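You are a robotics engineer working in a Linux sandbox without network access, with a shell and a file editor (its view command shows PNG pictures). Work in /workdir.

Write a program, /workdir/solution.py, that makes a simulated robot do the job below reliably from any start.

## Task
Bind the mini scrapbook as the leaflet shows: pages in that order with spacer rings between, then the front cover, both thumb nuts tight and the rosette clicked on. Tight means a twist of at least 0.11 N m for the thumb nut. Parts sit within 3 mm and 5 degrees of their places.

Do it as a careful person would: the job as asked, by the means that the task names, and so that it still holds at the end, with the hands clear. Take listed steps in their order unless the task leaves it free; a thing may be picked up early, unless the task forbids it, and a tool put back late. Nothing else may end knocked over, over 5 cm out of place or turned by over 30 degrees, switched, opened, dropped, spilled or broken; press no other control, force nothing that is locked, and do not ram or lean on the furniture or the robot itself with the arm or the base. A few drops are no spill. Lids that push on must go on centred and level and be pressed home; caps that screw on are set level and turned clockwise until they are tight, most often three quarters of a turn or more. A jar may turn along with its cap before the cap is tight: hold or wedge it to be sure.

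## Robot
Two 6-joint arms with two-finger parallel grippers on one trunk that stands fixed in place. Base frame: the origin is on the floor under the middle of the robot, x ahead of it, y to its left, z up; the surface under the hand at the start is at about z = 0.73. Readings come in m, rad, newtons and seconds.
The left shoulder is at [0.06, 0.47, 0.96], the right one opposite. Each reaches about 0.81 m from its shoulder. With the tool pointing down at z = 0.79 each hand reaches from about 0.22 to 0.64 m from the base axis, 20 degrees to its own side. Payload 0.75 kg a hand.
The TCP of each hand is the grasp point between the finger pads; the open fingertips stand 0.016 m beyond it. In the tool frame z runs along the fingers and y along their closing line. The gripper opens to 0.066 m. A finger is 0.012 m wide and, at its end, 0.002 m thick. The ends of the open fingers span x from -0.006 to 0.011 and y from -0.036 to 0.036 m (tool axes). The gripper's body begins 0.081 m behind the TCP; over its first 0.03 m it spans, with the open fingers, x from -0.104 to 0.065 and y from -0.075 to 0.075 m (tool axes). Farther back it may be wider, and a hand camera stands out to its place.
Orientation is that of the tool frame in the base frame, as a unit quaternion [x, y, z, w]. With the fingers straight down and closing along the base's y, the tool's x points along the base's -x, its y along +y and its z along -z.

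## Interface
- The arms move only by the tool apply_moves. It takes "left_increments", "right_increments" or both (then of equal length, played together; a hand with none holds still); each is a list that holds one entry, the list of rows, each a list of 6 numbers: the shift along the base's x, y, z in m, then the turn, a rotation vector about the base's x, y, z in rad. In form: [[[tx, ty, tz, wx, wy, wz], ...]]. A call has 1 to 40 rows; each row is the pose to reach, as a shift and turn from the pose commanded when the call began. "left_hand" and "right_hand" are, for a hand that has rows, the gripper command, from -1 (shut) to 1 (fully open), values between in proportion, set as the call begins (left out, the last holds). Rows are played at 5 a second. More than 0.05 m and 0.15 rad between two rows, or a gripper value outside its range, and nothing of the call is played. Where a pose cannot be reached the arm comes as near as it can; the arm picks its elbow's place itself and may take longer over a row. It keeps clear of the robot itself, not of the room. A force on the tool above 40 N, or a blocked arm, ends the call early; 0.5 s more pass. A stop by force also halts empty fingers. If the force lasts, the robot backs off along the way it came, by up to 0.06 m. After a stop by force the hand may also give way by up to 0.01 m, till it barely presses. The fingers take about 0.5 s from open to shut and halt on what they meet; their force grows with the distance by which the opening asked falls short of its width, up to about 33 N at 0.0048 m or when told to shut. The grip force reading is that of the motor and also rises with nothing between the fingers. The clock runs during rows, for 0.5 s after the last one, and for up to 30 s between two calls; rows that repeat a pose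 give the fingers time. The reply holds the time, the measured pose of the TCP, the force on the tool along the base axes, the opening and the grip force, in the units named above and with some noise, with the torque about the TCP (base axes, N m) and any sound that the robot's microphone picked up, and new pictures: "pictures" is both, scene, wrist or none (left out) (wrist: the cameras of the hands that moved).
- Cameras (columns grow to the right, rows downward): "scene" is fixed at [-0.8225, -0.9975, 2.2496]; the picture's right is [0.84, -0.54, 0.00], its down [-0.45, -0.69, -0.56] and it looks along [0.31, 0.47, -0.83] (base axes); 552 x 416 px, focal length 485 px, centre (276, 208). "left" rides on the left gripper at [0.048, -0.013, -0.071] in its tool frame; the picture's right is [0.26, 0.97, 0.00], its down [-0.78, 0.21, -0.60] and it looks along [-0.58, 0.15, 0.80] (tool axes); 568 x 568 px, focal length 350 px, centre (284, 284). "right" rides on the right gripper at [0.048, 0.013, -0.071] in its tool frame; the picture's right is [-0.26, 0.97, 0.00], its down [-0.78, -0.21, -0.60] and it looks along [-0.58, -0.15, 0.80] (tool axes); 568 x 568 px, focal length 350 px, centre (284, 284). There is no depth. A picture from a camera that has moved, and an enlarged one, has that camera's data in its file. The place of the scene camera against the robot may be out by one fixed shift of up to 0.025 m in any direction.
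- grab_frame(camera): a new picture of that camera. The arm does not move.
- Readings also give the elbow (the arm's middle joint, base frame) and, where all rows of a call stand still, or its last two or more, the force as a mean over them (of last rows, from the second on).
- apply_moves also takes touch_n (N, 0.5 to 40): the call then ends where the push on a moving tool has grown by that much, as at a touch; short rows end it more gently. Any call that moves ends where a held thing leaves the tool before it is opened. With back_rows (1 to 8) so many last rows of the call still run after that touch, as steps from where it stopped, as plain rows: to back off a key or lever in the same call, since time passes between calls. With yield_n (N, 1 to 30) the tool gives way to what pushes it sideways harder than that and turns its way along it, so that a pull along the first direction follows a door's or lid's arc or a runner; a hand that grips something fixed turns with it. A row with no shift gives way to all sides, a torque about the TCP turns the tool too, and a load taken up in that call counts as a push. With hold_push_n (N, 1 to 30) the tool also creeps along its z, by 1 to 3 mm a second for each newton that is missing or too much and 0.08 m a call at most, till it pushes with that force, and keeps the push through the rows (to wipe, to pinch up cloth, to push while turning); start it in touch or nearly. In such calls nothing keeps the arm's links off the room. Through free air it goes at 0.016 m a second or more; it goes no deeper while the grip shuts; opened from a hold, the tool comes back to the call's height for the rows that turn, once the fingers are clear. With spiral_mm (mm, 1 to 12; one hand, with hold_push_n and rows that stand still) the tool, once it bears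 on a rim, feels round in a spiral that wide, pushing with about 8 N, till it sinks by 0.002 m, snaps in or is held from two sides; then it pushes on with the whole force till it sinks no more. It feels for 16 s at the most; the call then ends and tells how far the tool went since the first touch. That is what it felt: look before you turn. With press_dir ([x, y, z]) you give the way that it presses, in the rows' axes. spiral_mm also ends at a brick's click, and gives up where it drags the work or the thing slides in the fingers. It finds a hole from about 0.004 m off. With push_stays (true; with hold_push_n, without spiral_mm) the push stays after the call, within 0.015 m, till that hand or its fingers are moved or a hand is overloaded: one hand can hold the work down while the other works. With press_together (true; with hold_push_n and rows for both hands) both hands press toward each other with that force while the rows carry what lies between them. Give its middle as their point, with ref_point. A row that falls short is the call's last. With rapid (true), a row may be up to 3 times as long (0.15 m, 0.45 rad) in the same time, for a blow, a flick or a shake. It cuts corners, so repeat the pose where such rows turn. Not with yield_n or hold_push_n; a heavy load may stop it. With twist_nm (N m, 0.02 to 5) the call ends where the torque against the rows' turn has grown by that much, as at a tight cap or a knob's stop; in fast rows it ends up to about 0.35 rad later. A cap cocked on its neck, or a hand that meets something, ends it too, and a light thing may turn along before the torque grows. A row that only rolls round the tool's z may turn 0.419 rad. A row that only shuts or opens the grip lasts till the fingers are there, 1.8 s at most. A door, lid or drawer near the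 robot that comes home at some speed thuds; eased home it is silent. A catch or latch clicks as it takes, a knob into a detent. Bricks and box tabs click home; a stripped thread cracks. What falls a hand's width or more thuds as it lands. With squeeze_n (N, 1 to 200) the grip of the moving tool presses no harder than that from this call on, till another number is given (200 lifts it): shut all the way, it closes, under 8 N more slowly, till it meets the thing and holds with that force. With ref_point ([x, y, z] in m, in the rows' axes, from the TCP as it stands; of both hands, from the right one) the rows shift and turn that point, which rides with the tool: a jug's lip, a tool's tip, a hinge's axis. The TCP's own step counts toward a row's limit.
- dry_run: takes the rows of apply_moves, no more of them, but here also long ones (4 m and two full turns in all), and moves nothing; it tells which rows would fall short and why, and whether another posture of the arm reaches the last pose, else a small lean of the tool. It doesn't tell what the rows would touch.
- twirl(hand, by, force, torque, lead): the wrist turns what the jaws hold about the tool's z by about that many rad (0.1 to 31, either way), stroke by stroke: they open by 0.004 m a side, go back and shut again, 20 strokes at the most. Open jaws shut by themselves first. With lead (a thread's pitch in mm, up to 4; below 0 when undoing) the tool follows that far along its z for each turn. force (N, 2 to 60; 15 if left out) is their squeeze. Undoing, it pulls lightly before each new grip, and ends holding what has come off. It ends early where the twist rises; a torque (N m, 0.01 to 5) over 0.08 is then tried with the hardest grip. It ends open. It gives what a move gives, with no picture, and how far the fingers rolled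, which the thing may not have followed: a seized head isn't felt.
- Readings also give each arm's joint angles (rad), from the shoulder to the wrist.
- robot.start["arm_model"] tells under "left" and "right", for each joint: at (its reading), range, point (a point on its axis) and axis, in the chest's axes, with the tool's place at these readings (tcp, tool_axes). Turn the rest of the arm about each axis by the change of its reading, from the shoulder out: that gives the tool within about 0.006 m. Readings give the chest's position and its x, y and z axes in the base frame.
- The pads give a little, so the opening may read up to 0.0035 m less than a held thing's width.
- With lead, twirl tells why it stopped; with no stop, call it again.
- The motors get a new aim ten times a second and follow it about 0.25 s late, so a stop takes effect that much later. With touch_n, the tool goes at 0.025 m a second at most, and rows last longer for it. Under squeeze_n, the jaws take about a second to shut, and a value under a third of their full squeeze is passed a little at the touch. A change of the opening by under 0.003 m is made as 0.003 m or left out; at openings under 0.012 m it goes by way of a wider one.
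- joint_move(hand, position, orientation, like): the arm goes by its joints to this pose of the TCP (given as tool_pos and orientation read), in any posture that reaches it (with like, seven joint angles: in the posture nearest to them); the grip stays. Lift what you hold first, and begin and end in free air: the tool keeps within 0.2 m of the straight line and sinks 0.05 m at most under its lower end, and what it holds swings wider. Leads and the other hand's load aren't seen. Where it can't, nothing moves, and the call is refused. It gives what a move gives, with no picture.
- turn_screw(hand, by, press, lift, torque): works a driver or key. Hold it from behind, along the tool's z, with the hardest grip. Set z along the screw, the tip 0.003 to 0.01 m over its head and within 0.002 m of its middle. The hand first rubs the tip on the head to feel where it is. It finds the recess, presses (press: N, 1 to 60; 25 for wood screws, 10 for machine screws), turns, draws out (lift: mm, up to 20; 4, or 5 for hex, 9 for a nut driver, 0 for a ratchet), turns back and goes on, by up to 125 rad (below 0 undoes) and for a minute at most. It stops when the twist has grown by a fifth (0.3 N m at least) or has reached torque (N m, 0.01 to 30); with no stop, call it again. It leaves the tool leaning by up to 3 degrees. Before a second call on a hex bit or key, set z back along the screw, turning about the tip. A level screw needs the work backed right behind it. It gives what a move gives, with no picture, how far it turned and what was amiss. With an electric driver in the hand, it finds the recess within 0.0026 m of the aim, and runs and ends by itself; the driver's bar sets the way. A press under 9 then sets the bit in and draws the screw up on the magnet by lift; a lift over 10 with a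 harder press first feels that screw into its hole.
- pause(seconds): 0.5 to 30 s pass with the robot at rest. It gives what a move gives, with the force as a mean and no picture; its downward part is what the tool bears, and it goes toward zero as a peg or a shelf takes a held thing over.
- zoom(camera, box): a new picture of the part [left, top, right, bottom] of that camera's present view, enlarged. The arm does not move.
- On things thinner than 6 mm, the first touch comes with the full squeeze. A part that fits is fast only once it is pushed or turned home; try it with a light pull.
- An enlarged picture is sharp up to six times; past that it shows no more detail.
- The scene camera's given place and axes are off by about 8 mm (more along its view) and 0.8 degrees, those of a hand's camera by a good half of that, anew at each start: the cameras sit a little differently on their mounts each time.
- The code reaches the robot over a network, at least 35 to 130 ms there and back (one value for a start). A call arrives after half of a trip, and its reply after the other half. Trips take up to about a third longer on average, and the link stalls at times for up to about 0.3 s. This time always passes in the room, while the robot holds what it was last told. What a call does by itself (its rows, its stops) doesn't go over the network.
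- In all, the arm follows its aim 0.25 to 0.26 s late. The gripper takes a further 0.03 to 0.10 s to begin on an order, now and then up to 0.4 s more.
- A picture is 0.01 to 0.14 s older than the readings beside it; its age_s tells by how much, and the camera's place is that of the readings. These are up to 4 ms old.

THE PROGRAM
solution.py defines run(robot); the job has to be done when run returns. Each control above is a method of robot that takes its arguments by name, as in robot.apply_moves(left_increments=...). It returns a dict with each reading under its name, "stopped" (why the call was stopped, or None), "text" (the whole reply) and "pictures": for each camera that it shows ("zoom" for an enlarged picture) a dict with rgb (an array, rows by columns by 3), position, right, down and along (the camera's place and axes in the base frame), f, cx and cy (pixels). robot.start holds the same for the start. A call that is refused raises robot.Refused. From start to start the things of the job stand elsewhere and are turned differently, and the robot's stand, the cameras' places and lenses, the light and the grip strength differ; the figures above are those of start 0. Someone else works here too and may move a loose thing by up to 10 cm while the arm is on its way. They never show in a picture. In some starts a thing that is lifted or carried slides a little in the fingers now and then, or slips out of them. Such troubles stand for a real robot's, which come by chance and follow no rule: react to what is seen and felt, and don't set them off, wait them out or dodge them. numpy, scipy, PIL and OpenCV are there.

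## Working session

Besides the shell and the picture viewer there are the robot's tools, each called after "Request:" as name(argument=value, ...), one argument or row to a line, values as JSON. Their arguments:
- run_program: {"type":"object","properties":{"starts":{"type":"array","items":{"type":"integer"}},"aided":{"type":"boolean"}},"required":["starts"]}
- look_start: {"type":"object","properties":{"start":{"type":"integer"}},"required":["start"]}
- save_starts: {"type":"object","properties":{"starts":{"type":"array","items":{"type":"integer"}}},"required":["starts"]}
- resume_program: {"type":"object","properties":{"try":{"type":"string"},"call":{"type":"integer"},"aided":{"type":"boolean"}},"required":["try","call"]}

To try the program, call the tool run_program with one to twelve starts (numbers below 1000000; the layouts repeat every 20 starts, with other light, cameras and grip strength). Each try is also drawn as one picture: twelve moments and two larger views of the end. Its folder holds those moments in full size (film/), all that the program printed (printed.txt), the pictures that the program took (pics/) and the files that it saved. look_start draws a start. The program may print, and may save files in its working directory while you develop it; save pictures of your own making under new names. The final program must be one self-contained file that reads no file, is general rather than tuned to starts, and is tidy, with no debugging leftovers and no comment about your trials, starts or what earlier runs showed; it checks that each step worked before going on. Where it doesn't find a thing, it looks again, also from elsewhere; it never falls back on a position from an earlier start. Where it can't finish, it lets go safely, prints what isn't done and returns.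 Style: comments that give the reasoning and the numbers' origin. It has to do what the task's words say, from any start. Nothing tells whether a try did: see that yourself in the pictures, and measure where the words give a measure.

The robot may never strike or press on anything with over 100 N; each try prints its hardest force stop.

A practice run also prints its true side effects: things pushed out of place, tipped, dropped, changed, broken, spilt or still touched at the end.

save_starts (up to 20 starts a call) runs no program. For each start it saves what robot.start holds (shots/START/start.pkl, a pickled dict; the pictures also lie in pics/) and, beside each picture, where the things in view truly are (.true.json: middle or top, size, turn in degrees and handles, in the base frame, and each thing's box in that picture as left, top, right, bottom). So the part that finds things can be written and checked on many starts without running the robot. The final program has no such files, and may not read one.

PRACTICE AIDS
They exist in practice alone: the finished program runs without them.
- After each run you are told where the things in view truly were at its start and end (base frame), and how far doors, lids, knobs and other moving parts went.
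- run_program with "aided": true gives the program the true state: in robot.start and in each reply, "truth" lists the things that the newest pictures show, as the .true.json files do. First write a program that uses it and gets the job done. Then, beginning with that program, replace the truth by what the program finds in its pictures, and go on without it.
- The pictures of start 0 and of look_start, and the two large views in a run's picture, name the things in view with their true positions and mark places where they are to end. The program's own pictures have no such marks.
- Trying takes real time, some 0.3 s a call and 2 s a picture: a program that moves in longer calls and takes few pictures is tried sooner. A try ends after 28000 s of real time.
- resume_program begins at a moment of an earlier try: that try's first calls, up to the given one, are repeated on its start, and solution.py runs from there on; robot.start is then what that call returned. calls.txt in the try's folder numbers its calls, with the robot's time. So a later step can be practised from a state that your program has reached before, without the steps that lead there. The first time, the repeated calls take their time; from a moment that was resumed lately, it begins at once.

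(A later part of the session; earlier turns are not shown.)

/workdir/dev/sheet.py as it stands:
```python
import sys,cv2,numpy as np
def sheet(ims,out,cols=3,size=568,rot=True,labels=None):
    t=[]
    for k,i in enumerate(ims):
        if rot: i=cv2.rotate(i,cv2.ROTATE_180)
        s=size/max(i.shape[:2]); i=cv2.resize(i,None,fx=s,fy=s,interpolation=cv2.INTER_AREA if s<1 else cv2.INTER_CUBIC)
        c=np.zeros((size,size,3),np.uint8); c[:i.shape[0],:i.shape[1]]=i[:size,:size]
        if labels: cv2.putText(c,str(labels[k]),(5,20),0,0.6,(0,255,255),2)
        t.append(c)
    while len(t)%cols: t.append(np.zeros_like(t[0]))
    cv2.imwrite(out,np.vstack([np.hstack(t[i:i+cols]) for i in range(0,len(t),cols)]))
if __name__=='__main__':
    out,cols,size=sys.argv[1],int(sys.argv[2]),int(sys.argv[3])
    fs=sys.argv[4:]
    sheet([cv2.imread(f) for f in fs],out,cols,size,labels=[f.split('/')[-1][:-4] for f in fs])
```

```bash
cd /workdir; grep -v '^look' runs/011_start0/printed.txt | head -120 | cut -c1-110; python3 dev/sheet.py dev/a.png 5 340 runs/011_start0/s*.png
```

```text
== right pink page lean 26.042818263663055 lag [  0.  15. -10.   0.   0.   0.]
   desc [ 0.07 -0.05 36.83] [0.49 1.5  0.17] [ 1.9 -0.2  4.1]
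   desc [-0.44 -0.96 27.68] [0.09 0.83 0.16] [ 4.2 -0.3  4.4]
   desc [ 0.46 -0.28 17.75] [0.3  0.21 0.25] [2.7 0.3 2.8]
   desc [-0.61 -0.46  7.69] [-0.06  0.19  0.32] [-0.7 -2.   3.5]
   desc [-1.15 -0.51  3.87] [-0.22  0.36  0.36] [-2.9 -2.6  5.4]
   desc [-1.44 -0.73  2.96] [-0.24  0.37  0.28] [-6.4 -2.7  3.7]
   desc [1.03 1.33 3.7 ] [ 0.34 -0.14 -0.1 ] [-0.7 -1.1  3.2]
   desc [1.6  1.72 3.5 ] [ 0.39 -0.4  -0.08] [2.9 1.3 3.4]
   desc [0.65 0.79 2.29] [ 0.23 -0.23 -0.04] [-2.6 -1.   2.5]
   sink 0.0 [0.65 0.79 2.29] [ 0.23 -0.23 -0.04] [-2.6 -1.   2.5]
   sink 0.6 [0.14 0.49 1.69] [ 0.31 -0.16 -0.03] [-0.8  0.2  3.2]
   sink 0.0 [-0.66  0.14 -0.33] [ 0.15 -0.15 -0.03] [-0.8  0.3  3.3]
closed 0.0576 9.8 [-0.7  -0.4  -0.94  0.13 -0.14 -0.1 ]
lifted 0.0576 [-3.16 -0.12 -3.87  0.06  0.89  0.26]
   desc [-2.91 -3.65 10.98] [-0.02  1.42  0.1 ] [-12.8 -12.5   1. ]
   desc [ 0.11 -0.14 10.1 ] [0.12 0.4  0.2 ] [-12.4 -13.1  -0.1]
   desc [0.57 0.75 7.5 ] [0.12 0.24 0.16] [-6.7 -6.9  3.1]
   desc [1.55 1.25 6.22] [0.19 0.   0.11] [-0.8 -2.4  3.1]
   desc [1.16 0.99 4.54] [-0.05 -0.07  0.09] [4.4 4.  1.9]
   desc [0.04 0.04 1.49] [-0.23  0.11  0.04] [6.6 4.4 2.1]
   sink 0.0 [0.04 0.04 6.49] [-0.23  0.11  0.04] [6.6 4.4 2.1]
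   sink 1.7 [0.35 0.05 4.93] [-0.08 -0.02 -0.16] [4.2 4.5 2.5]
   sink 0.8 [-0.64 -0.    1.58] [-0.24 -0.01 -0.17] [5.7 4.5 3.1]
   sink 1.8 [-0.77 -0.    1.38] [-0.24 -0.05 -0.01] [1.1 0.2 2.7]
   sink 2.1 [-0.91 -0.22  0.47] [-0.24 -0.21 -0.05] [6.  4.  2.2]
engaged True
   sink 0.0 [-0.91 -0.22 50.47] [-0.24 -0.21 -0.05] [6.  4.  2.2]
   sink 3.8 [-0.28  0.61 46.23] [-0.01 -0.34  0.08] [3.1 2.2 3.5]
   sink 3.6 [-0.49  0.28 39.85] [ 0.07 -0.4  -0.04] [2.2 2.6 3.2]
   sink 3.1 [-0.43  0.12 32.99] [-0.1  -0.26  0.07] [1.7 1.5 3.2]
   sink 3.2 [-1.38 -0.13 26.18] [-0.11 -0.27  0.05] [2.8 3.  2.2]
   sink 2.4 [-1.35 -0.68 18.56] [-0.17 -0.17 -0.02] [-5.4 -5.4  3.9]
   sink 2.9 [-1.32 -0.61 11.46] [-0.12 -0.08 -0.09] [-10.2  -9.8   4.2]
   sink 3.6 [-0.95 -0.24  6.46] [-0.12 -0.24 -0.14] [-0.2 -0.2  3. ]
   sink 4.3 [-0.97 -0.13  3.88] [-0.03 -0.18 -0.04] [-1.1 -1.7  4.5]
   sink 5.1 [-0.99 -0.23  2.8 ] [ 0.05 -0.23 -0.23] [-5.  -6.3  5.7]
   sink 4.9 [-0.79 -0.24  1.2 ] [ 0.04 -0.23 -0.23] [-5.2 -6.4  5.3]
   sink 6.0 [-0.79 -0.14  1.1 ] [ 0.05 -0.23 -0.23] [-6.9 -6.9  6.4]
   sink 7.1 [-0.79 -0.14  1.  ] [ 0.05 -0.23 -0.23] [-8.2 -8.1  7. ]
   sink 8.2 [-0.69  0.06  0.9 ] [ 0.05 -0.23 -0.23] [-10.3 -11.    9.3]
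   sink 9.4 [-0.61  0.18  0.82] [ 0.13 -0.15 -0.21] [-13.  -13.7  10.4]
   sink 10.1 [-0.36  0.59  0.94] [ 0.2  -0.43 -0.11] [-3.5 -4.5  8.3]
   sink 10.0 [-0.28  0.71  0.87] [ 0.28 -0.35 -0.09] [-3.3 -3.8 10.8]
   sink 9.9 [-0.28  0.81  0.76] [ 0.28 -0.35 -0.09] [-3.5 -4.  11.1]
   sink 10.0 [-0.18  0.81  0.77] [ 0.28 -0.35 -0.09] [-3.7 -4.9 10.5]
   sink 10.0 [-0.18  0.81  0.77] [ 0.28 -0.35 -0.09] [-4.1 -4.9 11.2]
up [-1.23  1.32 -3.01  0.19  0.35  0.14]
[('photo ', [0.478, -0.024, 0.755], -90.0, 0), ('back c', [0.478, -0.025, 0.778], -90.0, 0), ('bindin', [0.433
== right spacer ring lean 26.042818263663055 lag [  7.14  -5.55  14.77  -9.48 -27.9    6.38]
!! None time_s: 108.7 | left_tool_pos: [0.3274, 0.3593, 0.9199] | left_orientation: [0.193, 0.981, -0.016, -0.
   desc [-1.13  2.61 52.51] [ 1.   -1.27  0.94] [ 3.2 -1.4  3.7]
   desc [-4.52 -0.42 39.76] [0.13 0.27 0.45] [-4.4 -3.3  2.8]
!! None time_s: 110.6 | left_tool_pos: [0.3274, 0.3593, 0.9199] | left_orientation: [0.193, 0.981, -0.016, -0.
   desc [-4.4  -0.37 39.86] [0.14 0.16 0.44] [-3.  -3.   3.5]
!! None time_s: 111.6 | left_tool_pos: [0.3274, 0.3593, 0.92] | left_orientation: [0.193, 0.981, -0.016, -0.00
   desc [-3.59 -0.98 38.11] [0.03 0.05 0.16] [-3.6 -3.1  3.4]
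!! None time_s: 112.3 | left_tool_pos: [0.3274, 0.3593, 0.92] | left_orientation: [0.193, 0.981, -0.016, -0.00
   desc [-3.17 -0.83 38.33] [ 0.11 -0.05 -0.06] [-2.2 -3.9  3.6]
!! None time_s: 113.2 | left_tool_pos: [0.3274, 0.3593, 0.92] | left_orientation: [0.193, 0.981, -0.016, -0.00
   desc [-3.06 -0.71 38.33] [ 0.12 -0.05 -0.05] [-3.1 -3.6  3.6]
!! None time_s: 114.0 | left_tool_pos: [0.3274, 0.3593, 0.9201] | left_orientation: [0.193, 0.981, -0.016, -0.
   desc [-3.31 -1.1  36.63] [-0.03  0.17 -0.08] [-4.3 -3.6  3.8]
!! None time_s: 114.8 | left_tool_pos: [0.3274, 0.3593, 0.9201] | left_orientation: [0.193, 0.981, -0.016, -0.
   desc [-2.01 -1.34 33.38] [-0.29  0.21 -0.23] [-4.5 -4.9  3.3]
   desc [-0.97 -1.29 22.78] [-1.03  0.1  -0.77] [-4.7 -4.   4.1]
   desc [ 1.21  1.8  13.67] [ 0.13 -0.23  0.49] [-3.5 -1.   4.7]
   desc [1.53 1.86 8.58] [ 0.23 -0.21  0.51] [ 0.  -0.1  4.8]
   desc [0.15 0.31 4.15] [-0.04  0.36  0.  ] [-0.7 -0.7  6.3]
   desc [0.19 0.17 3.85] [ 0.    0.25 -0.12] [ 0.2 -1.2  5.5]
   desc [0.6  0.52 3.37] [0.11 0.16 0.01] [1.4 0.  4.3]
   desc [0.55 0.38 2.38] [0.13 0.02 0.03] [0.5 1.4 5.8]
   sink 0.0 [0.55 0.38 2.38] [0.13 0.02 0.03] [0.5 1.4 5.8]
   sink 0.0 [0.42 0.37 0.67] [0.1  0.15 0.01] [0.3 0.9 6.1]
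closed 0.0132 20.7 [ 1.27 -0.63  1.09  0.07 -0.22 -0.13]
lifted 0.0132 [-1.38  0.23 -2.61 -0.04 -0.37  0.18]
   desc [ 2.28 -3.56  9.59] [-0.61 -0.24 -0.59] [-13.7 -14.    1.7]
   desc [ 1.46 -1.28  9.71] [-0.32 -0.14 -0.32] [-6.3 -7.5  2.8]
   desc [2.16 1.25 8.85] [ 0.25 -0.41  0.1 ] [0.6 0.2 3.3]
   desc [0.12 0.91 3.04] [0.16 0.21 0.15] [-10.5 -12.6   1.6]
   desc [-0.08  0.89  2.74] [0.09 0.17 0.03] [-11.8 -11.5   1.4]
   desc [-0.7   0.37  1.23] [0.03 0.27 0.04] [5.3 3.9 3. ]
   desc [-1.55 -0.16  0.32] [-0.11  0.47  0.11] [-1.9 -0.9  2.7]
   desc [-0.38 -0.06  0.23] [-0.09  0.2   0.12] [-7.5 -8.   1.1]
   sink 0.0 [-0.38 -0.06  5.23] [-0.09  0.2   0.12] [-7.5 -8.   1.1]
   sink 2.9 [0.17 0.68 5.54] [0.12 0.06 0.11] [1.4 0.9 3.7]
   sink 4.8 [0.54 1.   4.65] [ 0.24 -0.16  0.13] [2.2 3.  4.1]
   sink 4.0 [0.25 0.17 1.55] [ 0.24 -0.13 -0.03] [3.8 3.4 3.7]
   sink 3.3 [-0.06 -0.27 -0.36] [ 0.09 -0.08 -0.04] [1.3 2.7 3.3]
engaged True
   sink 0.0 [-0.06 -0.27 23.64] [ 0.09 -0.08 -0.04] [1.3 2.7 3.3]
   sink 2.1 [ 0.4  -0.2  17.74] [ 0.13 -0.22  0.08] [2.4 2.4 3. ]
   sink 1.9 [ 0.24 -0.15  9.64] [ 0.13 -0.23  0.07] [0.6 1.  4. ]
   sink 1.6 [0.67 0.02 4.54] [ 0.1  -0.24  0.16] [2.2 2.2 3.8]
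   sink 1.6 [0.67 0.11 2.24] [ 0.1  -0.24  0.16] [0.5 1.6 3.6]
   sink 0.8 [ 0.49 -0.61  0.24] [ 0.1  -0.25  0.15] [3.6 3.7 3. ]
up [ 2.36 -1.   -6.17 -0.21 -0.25  0.06]
[('photo ', [0.478, -0.024, 0.755], -90.0, 0), ('spacer', [0.497, 0.031, 0.757], -53.0, 0), ('back c', [0.478,
== left spacer ring lean 10.000000000000014 lag [  0.  15. -10.   0.   0.   0.]
   desc [ 2.22  1.43 43.71] [-1.12  0.64 -0.02] [ 1.7 -0.5  4.3]
   desc [ 0.67  0.11 34.26] [-0.33  0.18  0.05] [ 1.4 -0.6  4.7]
   desc [ 0.81 -0.79 24.07] [-0.24  0.17  0.05] [ 2.6 -0.6  4.8]
   desc [-0.35 -0.51 12.87] [-0.17  0.04 -0.07] [ 2.4 -1.5  5.3]
   desc [-0.22 -0.67  7.32] [-0.25  0.19 -0.09] [ 1.7 -1.9  5. ]
   desc [-1.04 -0.4   5.4 ] [-0.26  0.2  -0.09] [ 0.7 -2.2  4.5]
   desc [-0.85  0.79  3.07] [-0.26  0.2  -0.09] [ 0.4 -1.   4.7]
   desc [-1.06  0.98  1.66] [-0.26  0.21 -0.1 ] [ 0.2 -0.9  5.9]
   desc [-0.96  0.98  1.55] [-0.26  0.21 -0.1 ] [-0.5 -0.3  4.1]
   desc [-1.28  1.08  0.95] [-0.23  0.32 -0.1 ] [-4.6  3.5  3.5]
   desc [-1.18  1.08  0.55] [-0.23  0.32 -0.1 ] [-5.2  2.7  3.4]
   desc [-0.2   0.4  -0.25] [-0.09  0.4  -0.09] [-6.4  4.7  4.1]
   sink 0.0 [-0.2   0.4  -0.25] [-0.09  0.4  -0.09] [-6.4  4.7  4.1]
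closed 0.0136 24.4 [ 0.47 -0.17 -0.36 -0.02  0.61 -0.1 ]
lifted 0.0132 [-1.11  2.3  -0.46  0.01  0.89 -0.22]
   desc [-1.61  6.04 10.61] [1.03 0.38 1.23] [-12.5  13.1   0.9]
   desc [0.72 2.58 9.09] [0.77 0.12 0.98] [-10.3  11.6   1.6]
   desc [ 0.54 -0.91  9.26] [-0.12  0.05 -0.04] [-5.   5.6  2.9]
   desc [ 1.6  -2.22  9.24] [-0.54 -0.23 -0.04] [ 3.  -2.2  2.9]
   desc [ 0.28 -0.89  4.95] [-0.23 -0.15 -0.04] [ 3.6 -2.7  2.7]
   desc [-0.95  0.13  2.55] [-0.02 -0.01 -0.04] [ 4.3 -4.3  2.8]
```

View /workdir/dev/a.png

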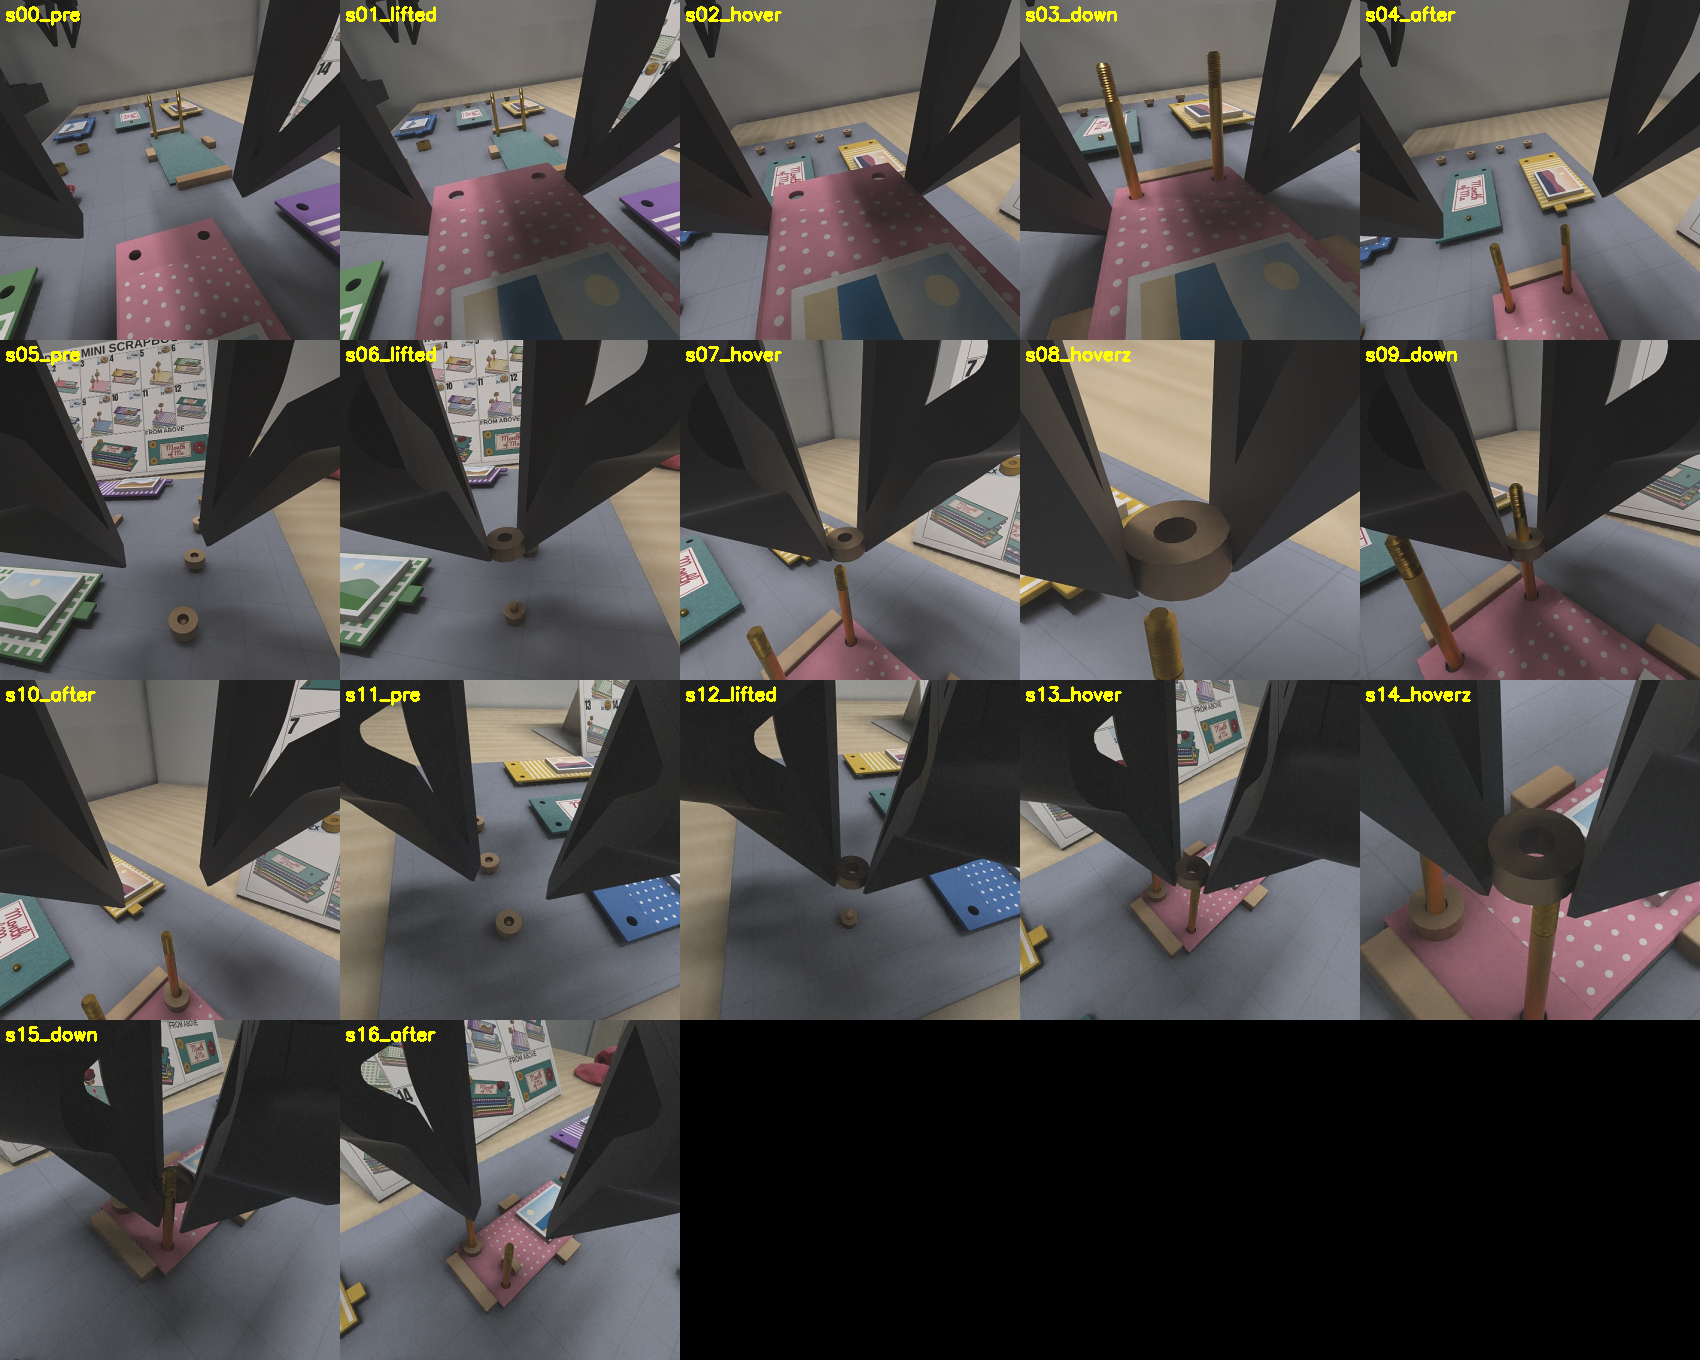

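```bash
cd /workdir; ls -la . src dev runs; wc -l src/* dev/*.py
```

```text
.:
total 92
drwxr-xr-x  9 agent agent  4096 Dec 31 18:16 .
drwxr-xr-x 22 root  root   4096 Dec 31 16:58 ..
drwxr-xr-x  2 agent agent  4096 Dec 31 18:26 __pycache__
-rwxr-xr-x  1 agent agent   189 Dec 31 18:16 build.sh
drwxr-xr-x  2 agent agent  4096 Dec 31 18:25 dev
drwxr-xr-x  2 agent agent  4096 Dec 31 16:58 pics
drwxr-xr-x 14 agent agent  4096 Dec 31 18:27 runs
drwxr-xr-x 22 agent agent  4096 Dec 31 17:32 shots
-rw-r--r--  1 agent agent 47879 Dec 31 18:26 solution.py
drwxr-xr-x  2 agent agent  4096 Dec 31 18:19 src
drwxr-xr-x  3 agent agent  4096 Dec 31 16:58 start0

dev:
total 19536
drwxr-xr-x 2 agent agent    4096 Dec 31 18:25 .
drwxr-xr-x 9 agent agent    4096 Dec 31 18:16 ..
-rw-r--r-- 1 agent agent     958 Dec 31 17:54 G.pkl
-rw-r--r-- 1 agent agent 2545038 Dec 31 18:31 a.png
-rw-r--r-- 1 agent agent 4221488 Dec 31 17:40 b.png
-rw-r--r-- 1 agent agent     973 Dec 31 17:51 ba.py
-rw-r--r-- 1 agent agent    1943 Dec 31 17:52 ba2.py
-rw-r--r-- 1 agent agent     531 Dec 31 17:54 ba3.py
-rw-r--r-- 1 agent agent    1138 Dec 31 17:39 base.py
-rw-r--r-- 1 agent agent    3526 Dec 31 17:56 fing.py
-rw-r--r-- 1 agent agent    2298 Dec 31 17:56 fing2.py
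-rw-r--r-- 1 agent agent    2170 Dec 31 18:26 hook.py
-rw-r--r-- 1 agent agent    2992 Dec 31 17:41 kin.py
-rw-r--r-- 1 agent agent 2595961 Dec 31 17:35 m0.png
-rw-r--r-- 1 agent agent 2563975 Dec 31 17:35 m1.png
-rw-r--r-- 1 agent agent 2535644 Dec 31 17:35 m2.png
-rw-r--r-- 1 agent agent 2648707 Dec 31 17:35 m3.png
-rw-r--r-- 1 agent agent 2448926 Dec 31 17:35 m4.png
-rw-r--r-- 1 agent agent     667 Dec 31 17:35 montage.py
-rw-r--r-- 1 agent agent   14070 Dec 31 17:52 poses0.pkl
-rw-r--r-- 1 agent agent   14070 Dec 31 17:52 poses10.pkl
-rw-r--r-- 1 agent agent   14070 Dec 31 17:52 poses6.pkl
-rw-r--r-- 1 agent agent     819 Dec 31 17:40 sheet.py
-rw-r--r-- 1 agent agent    1872 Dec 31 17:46 t1.py
-rw-r--r-- 1 agent agent    2050 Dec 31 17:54 t2.py
-rw-r--r-- 1 agent agent    1419 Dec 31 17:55 t3.py
-rw-r--r-- 1 agent agent    1202 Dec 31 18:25 t4.py
-rw-r--r-- 1 agent agent     685 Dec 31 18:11 t5.py
-rw-r--r-- 1 agent agent    1621 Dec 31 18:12 t6.py
-rw-r--r-- 1 agent agent     877 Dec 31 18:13 t7.py
-rw-r--r-- 1 agent agent    1290 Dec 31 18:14 t8.py
-rw-r--r-- 1 agent agent     907 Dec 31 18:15 t9.py
-rw-r--r-- 1 agent agent   86606 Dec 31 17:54 true0.pkl
-rw-r--r-- 1 agent agent   86610 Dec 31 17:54 true10.pkl
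-rw-r--r-- 1 agent agent   86616 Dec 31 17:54 true6.pkl
-rw-r--r-- 1 agent agent    3940 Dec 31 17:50 v0.py
-rw-r--r-- 1 agent agent    8346 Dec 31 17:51 v1.py
-rw-r--r-- 1 agent agent     924 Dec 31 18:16 x1.py
-rw-r--r-- 1 agent agent    2813 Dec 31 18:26 x2.py

runs:
total 56
drwxr-xr-x 14 agent agent 4096 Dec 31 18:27 .
drwxr-xr-x  9 agent agent 4096 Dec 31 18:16 ..
drwxr-xr-x  3 agent agent 4096 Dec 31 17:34 002_start1
drwxr-xr-x  4 agent agent 4096 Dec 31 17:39 003_start0
drwxr-xr-x  4 agent agent 4096 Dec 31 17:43 004_start0
drwxr-xr-x  4 agent agent 4096 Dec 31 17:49 005_start0
drwxr-xr-x  4 agent agent 4096 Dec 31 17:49 005_start10
drwxr-xr-x  4 agent agent 4096 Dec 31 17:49 005_start6
drwxr-xr-x  4 agent agent 4096 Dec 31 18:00 006_start0
drwxr-xr-x  4 agent agent 4096 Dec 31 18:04 007_start0
drwxr-xr-x  4 agent agent 4096 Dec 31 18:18 008_start0
drwxr-xr-x  4 agent agent 4096 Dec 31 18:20 009_start0
drwxr-xr-x  4 agent agent 4096 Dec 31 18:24 010_start0
drwxr-xr-x  4 agent agent 4096 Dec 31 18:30 011_start0

src:
total 60
drwxr-xr-x 2 agent agent  4096 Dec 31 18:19 .
drwxr-xr-x 9 agent agent  4096 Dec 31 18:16 ..
-rw-r--r-- 1 agent agent  1563 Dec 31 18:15 a_geom.py
-rw-r--r-- 1 agent agent 15773 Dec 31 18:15 b_vision.py
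-rw-r--r-- 1 agent agent  2626 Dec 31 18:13 c_find.py
-rw-r--r-- 1 agent agent 18051 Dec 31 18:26 d_arm.py
-rw-r--r-- 1 agent agent  4087 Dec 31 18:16 e_job.py
-rw-r--r-- 1 agent agent   796 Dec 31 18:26 f_work.py
   68 src/a_geom.py
  330 src/b_vision.py
   53 src/c_find.py
  358 src/d_arm.py
   89 src/e_job.py
   15 src/f_work.py
   19 dev/ba.py
   33 dev/ba2.py
    8 dev/ba3.py
   22 dev/base.py
   45 dev/fing.py
   33 dev/fing2.py
   43 dev/hook.py
   58 dev/kin.py
   14 dev/montage.py
   15 dev/sheet.py
   31 dev/t1.py
   35 dev/t2.py
   22 dev/t3.py
   20 dev/t4.py
   12 dev/t5.py
   29 dev/t6.py
   15 dev/t7.py
   20 dev/t8.py
   19 dev/t9.py
   63 dev/v0.py
  125 dev/v1.py
   18 dev/x1.py
   37 dev/x2.py
 1649 total
```

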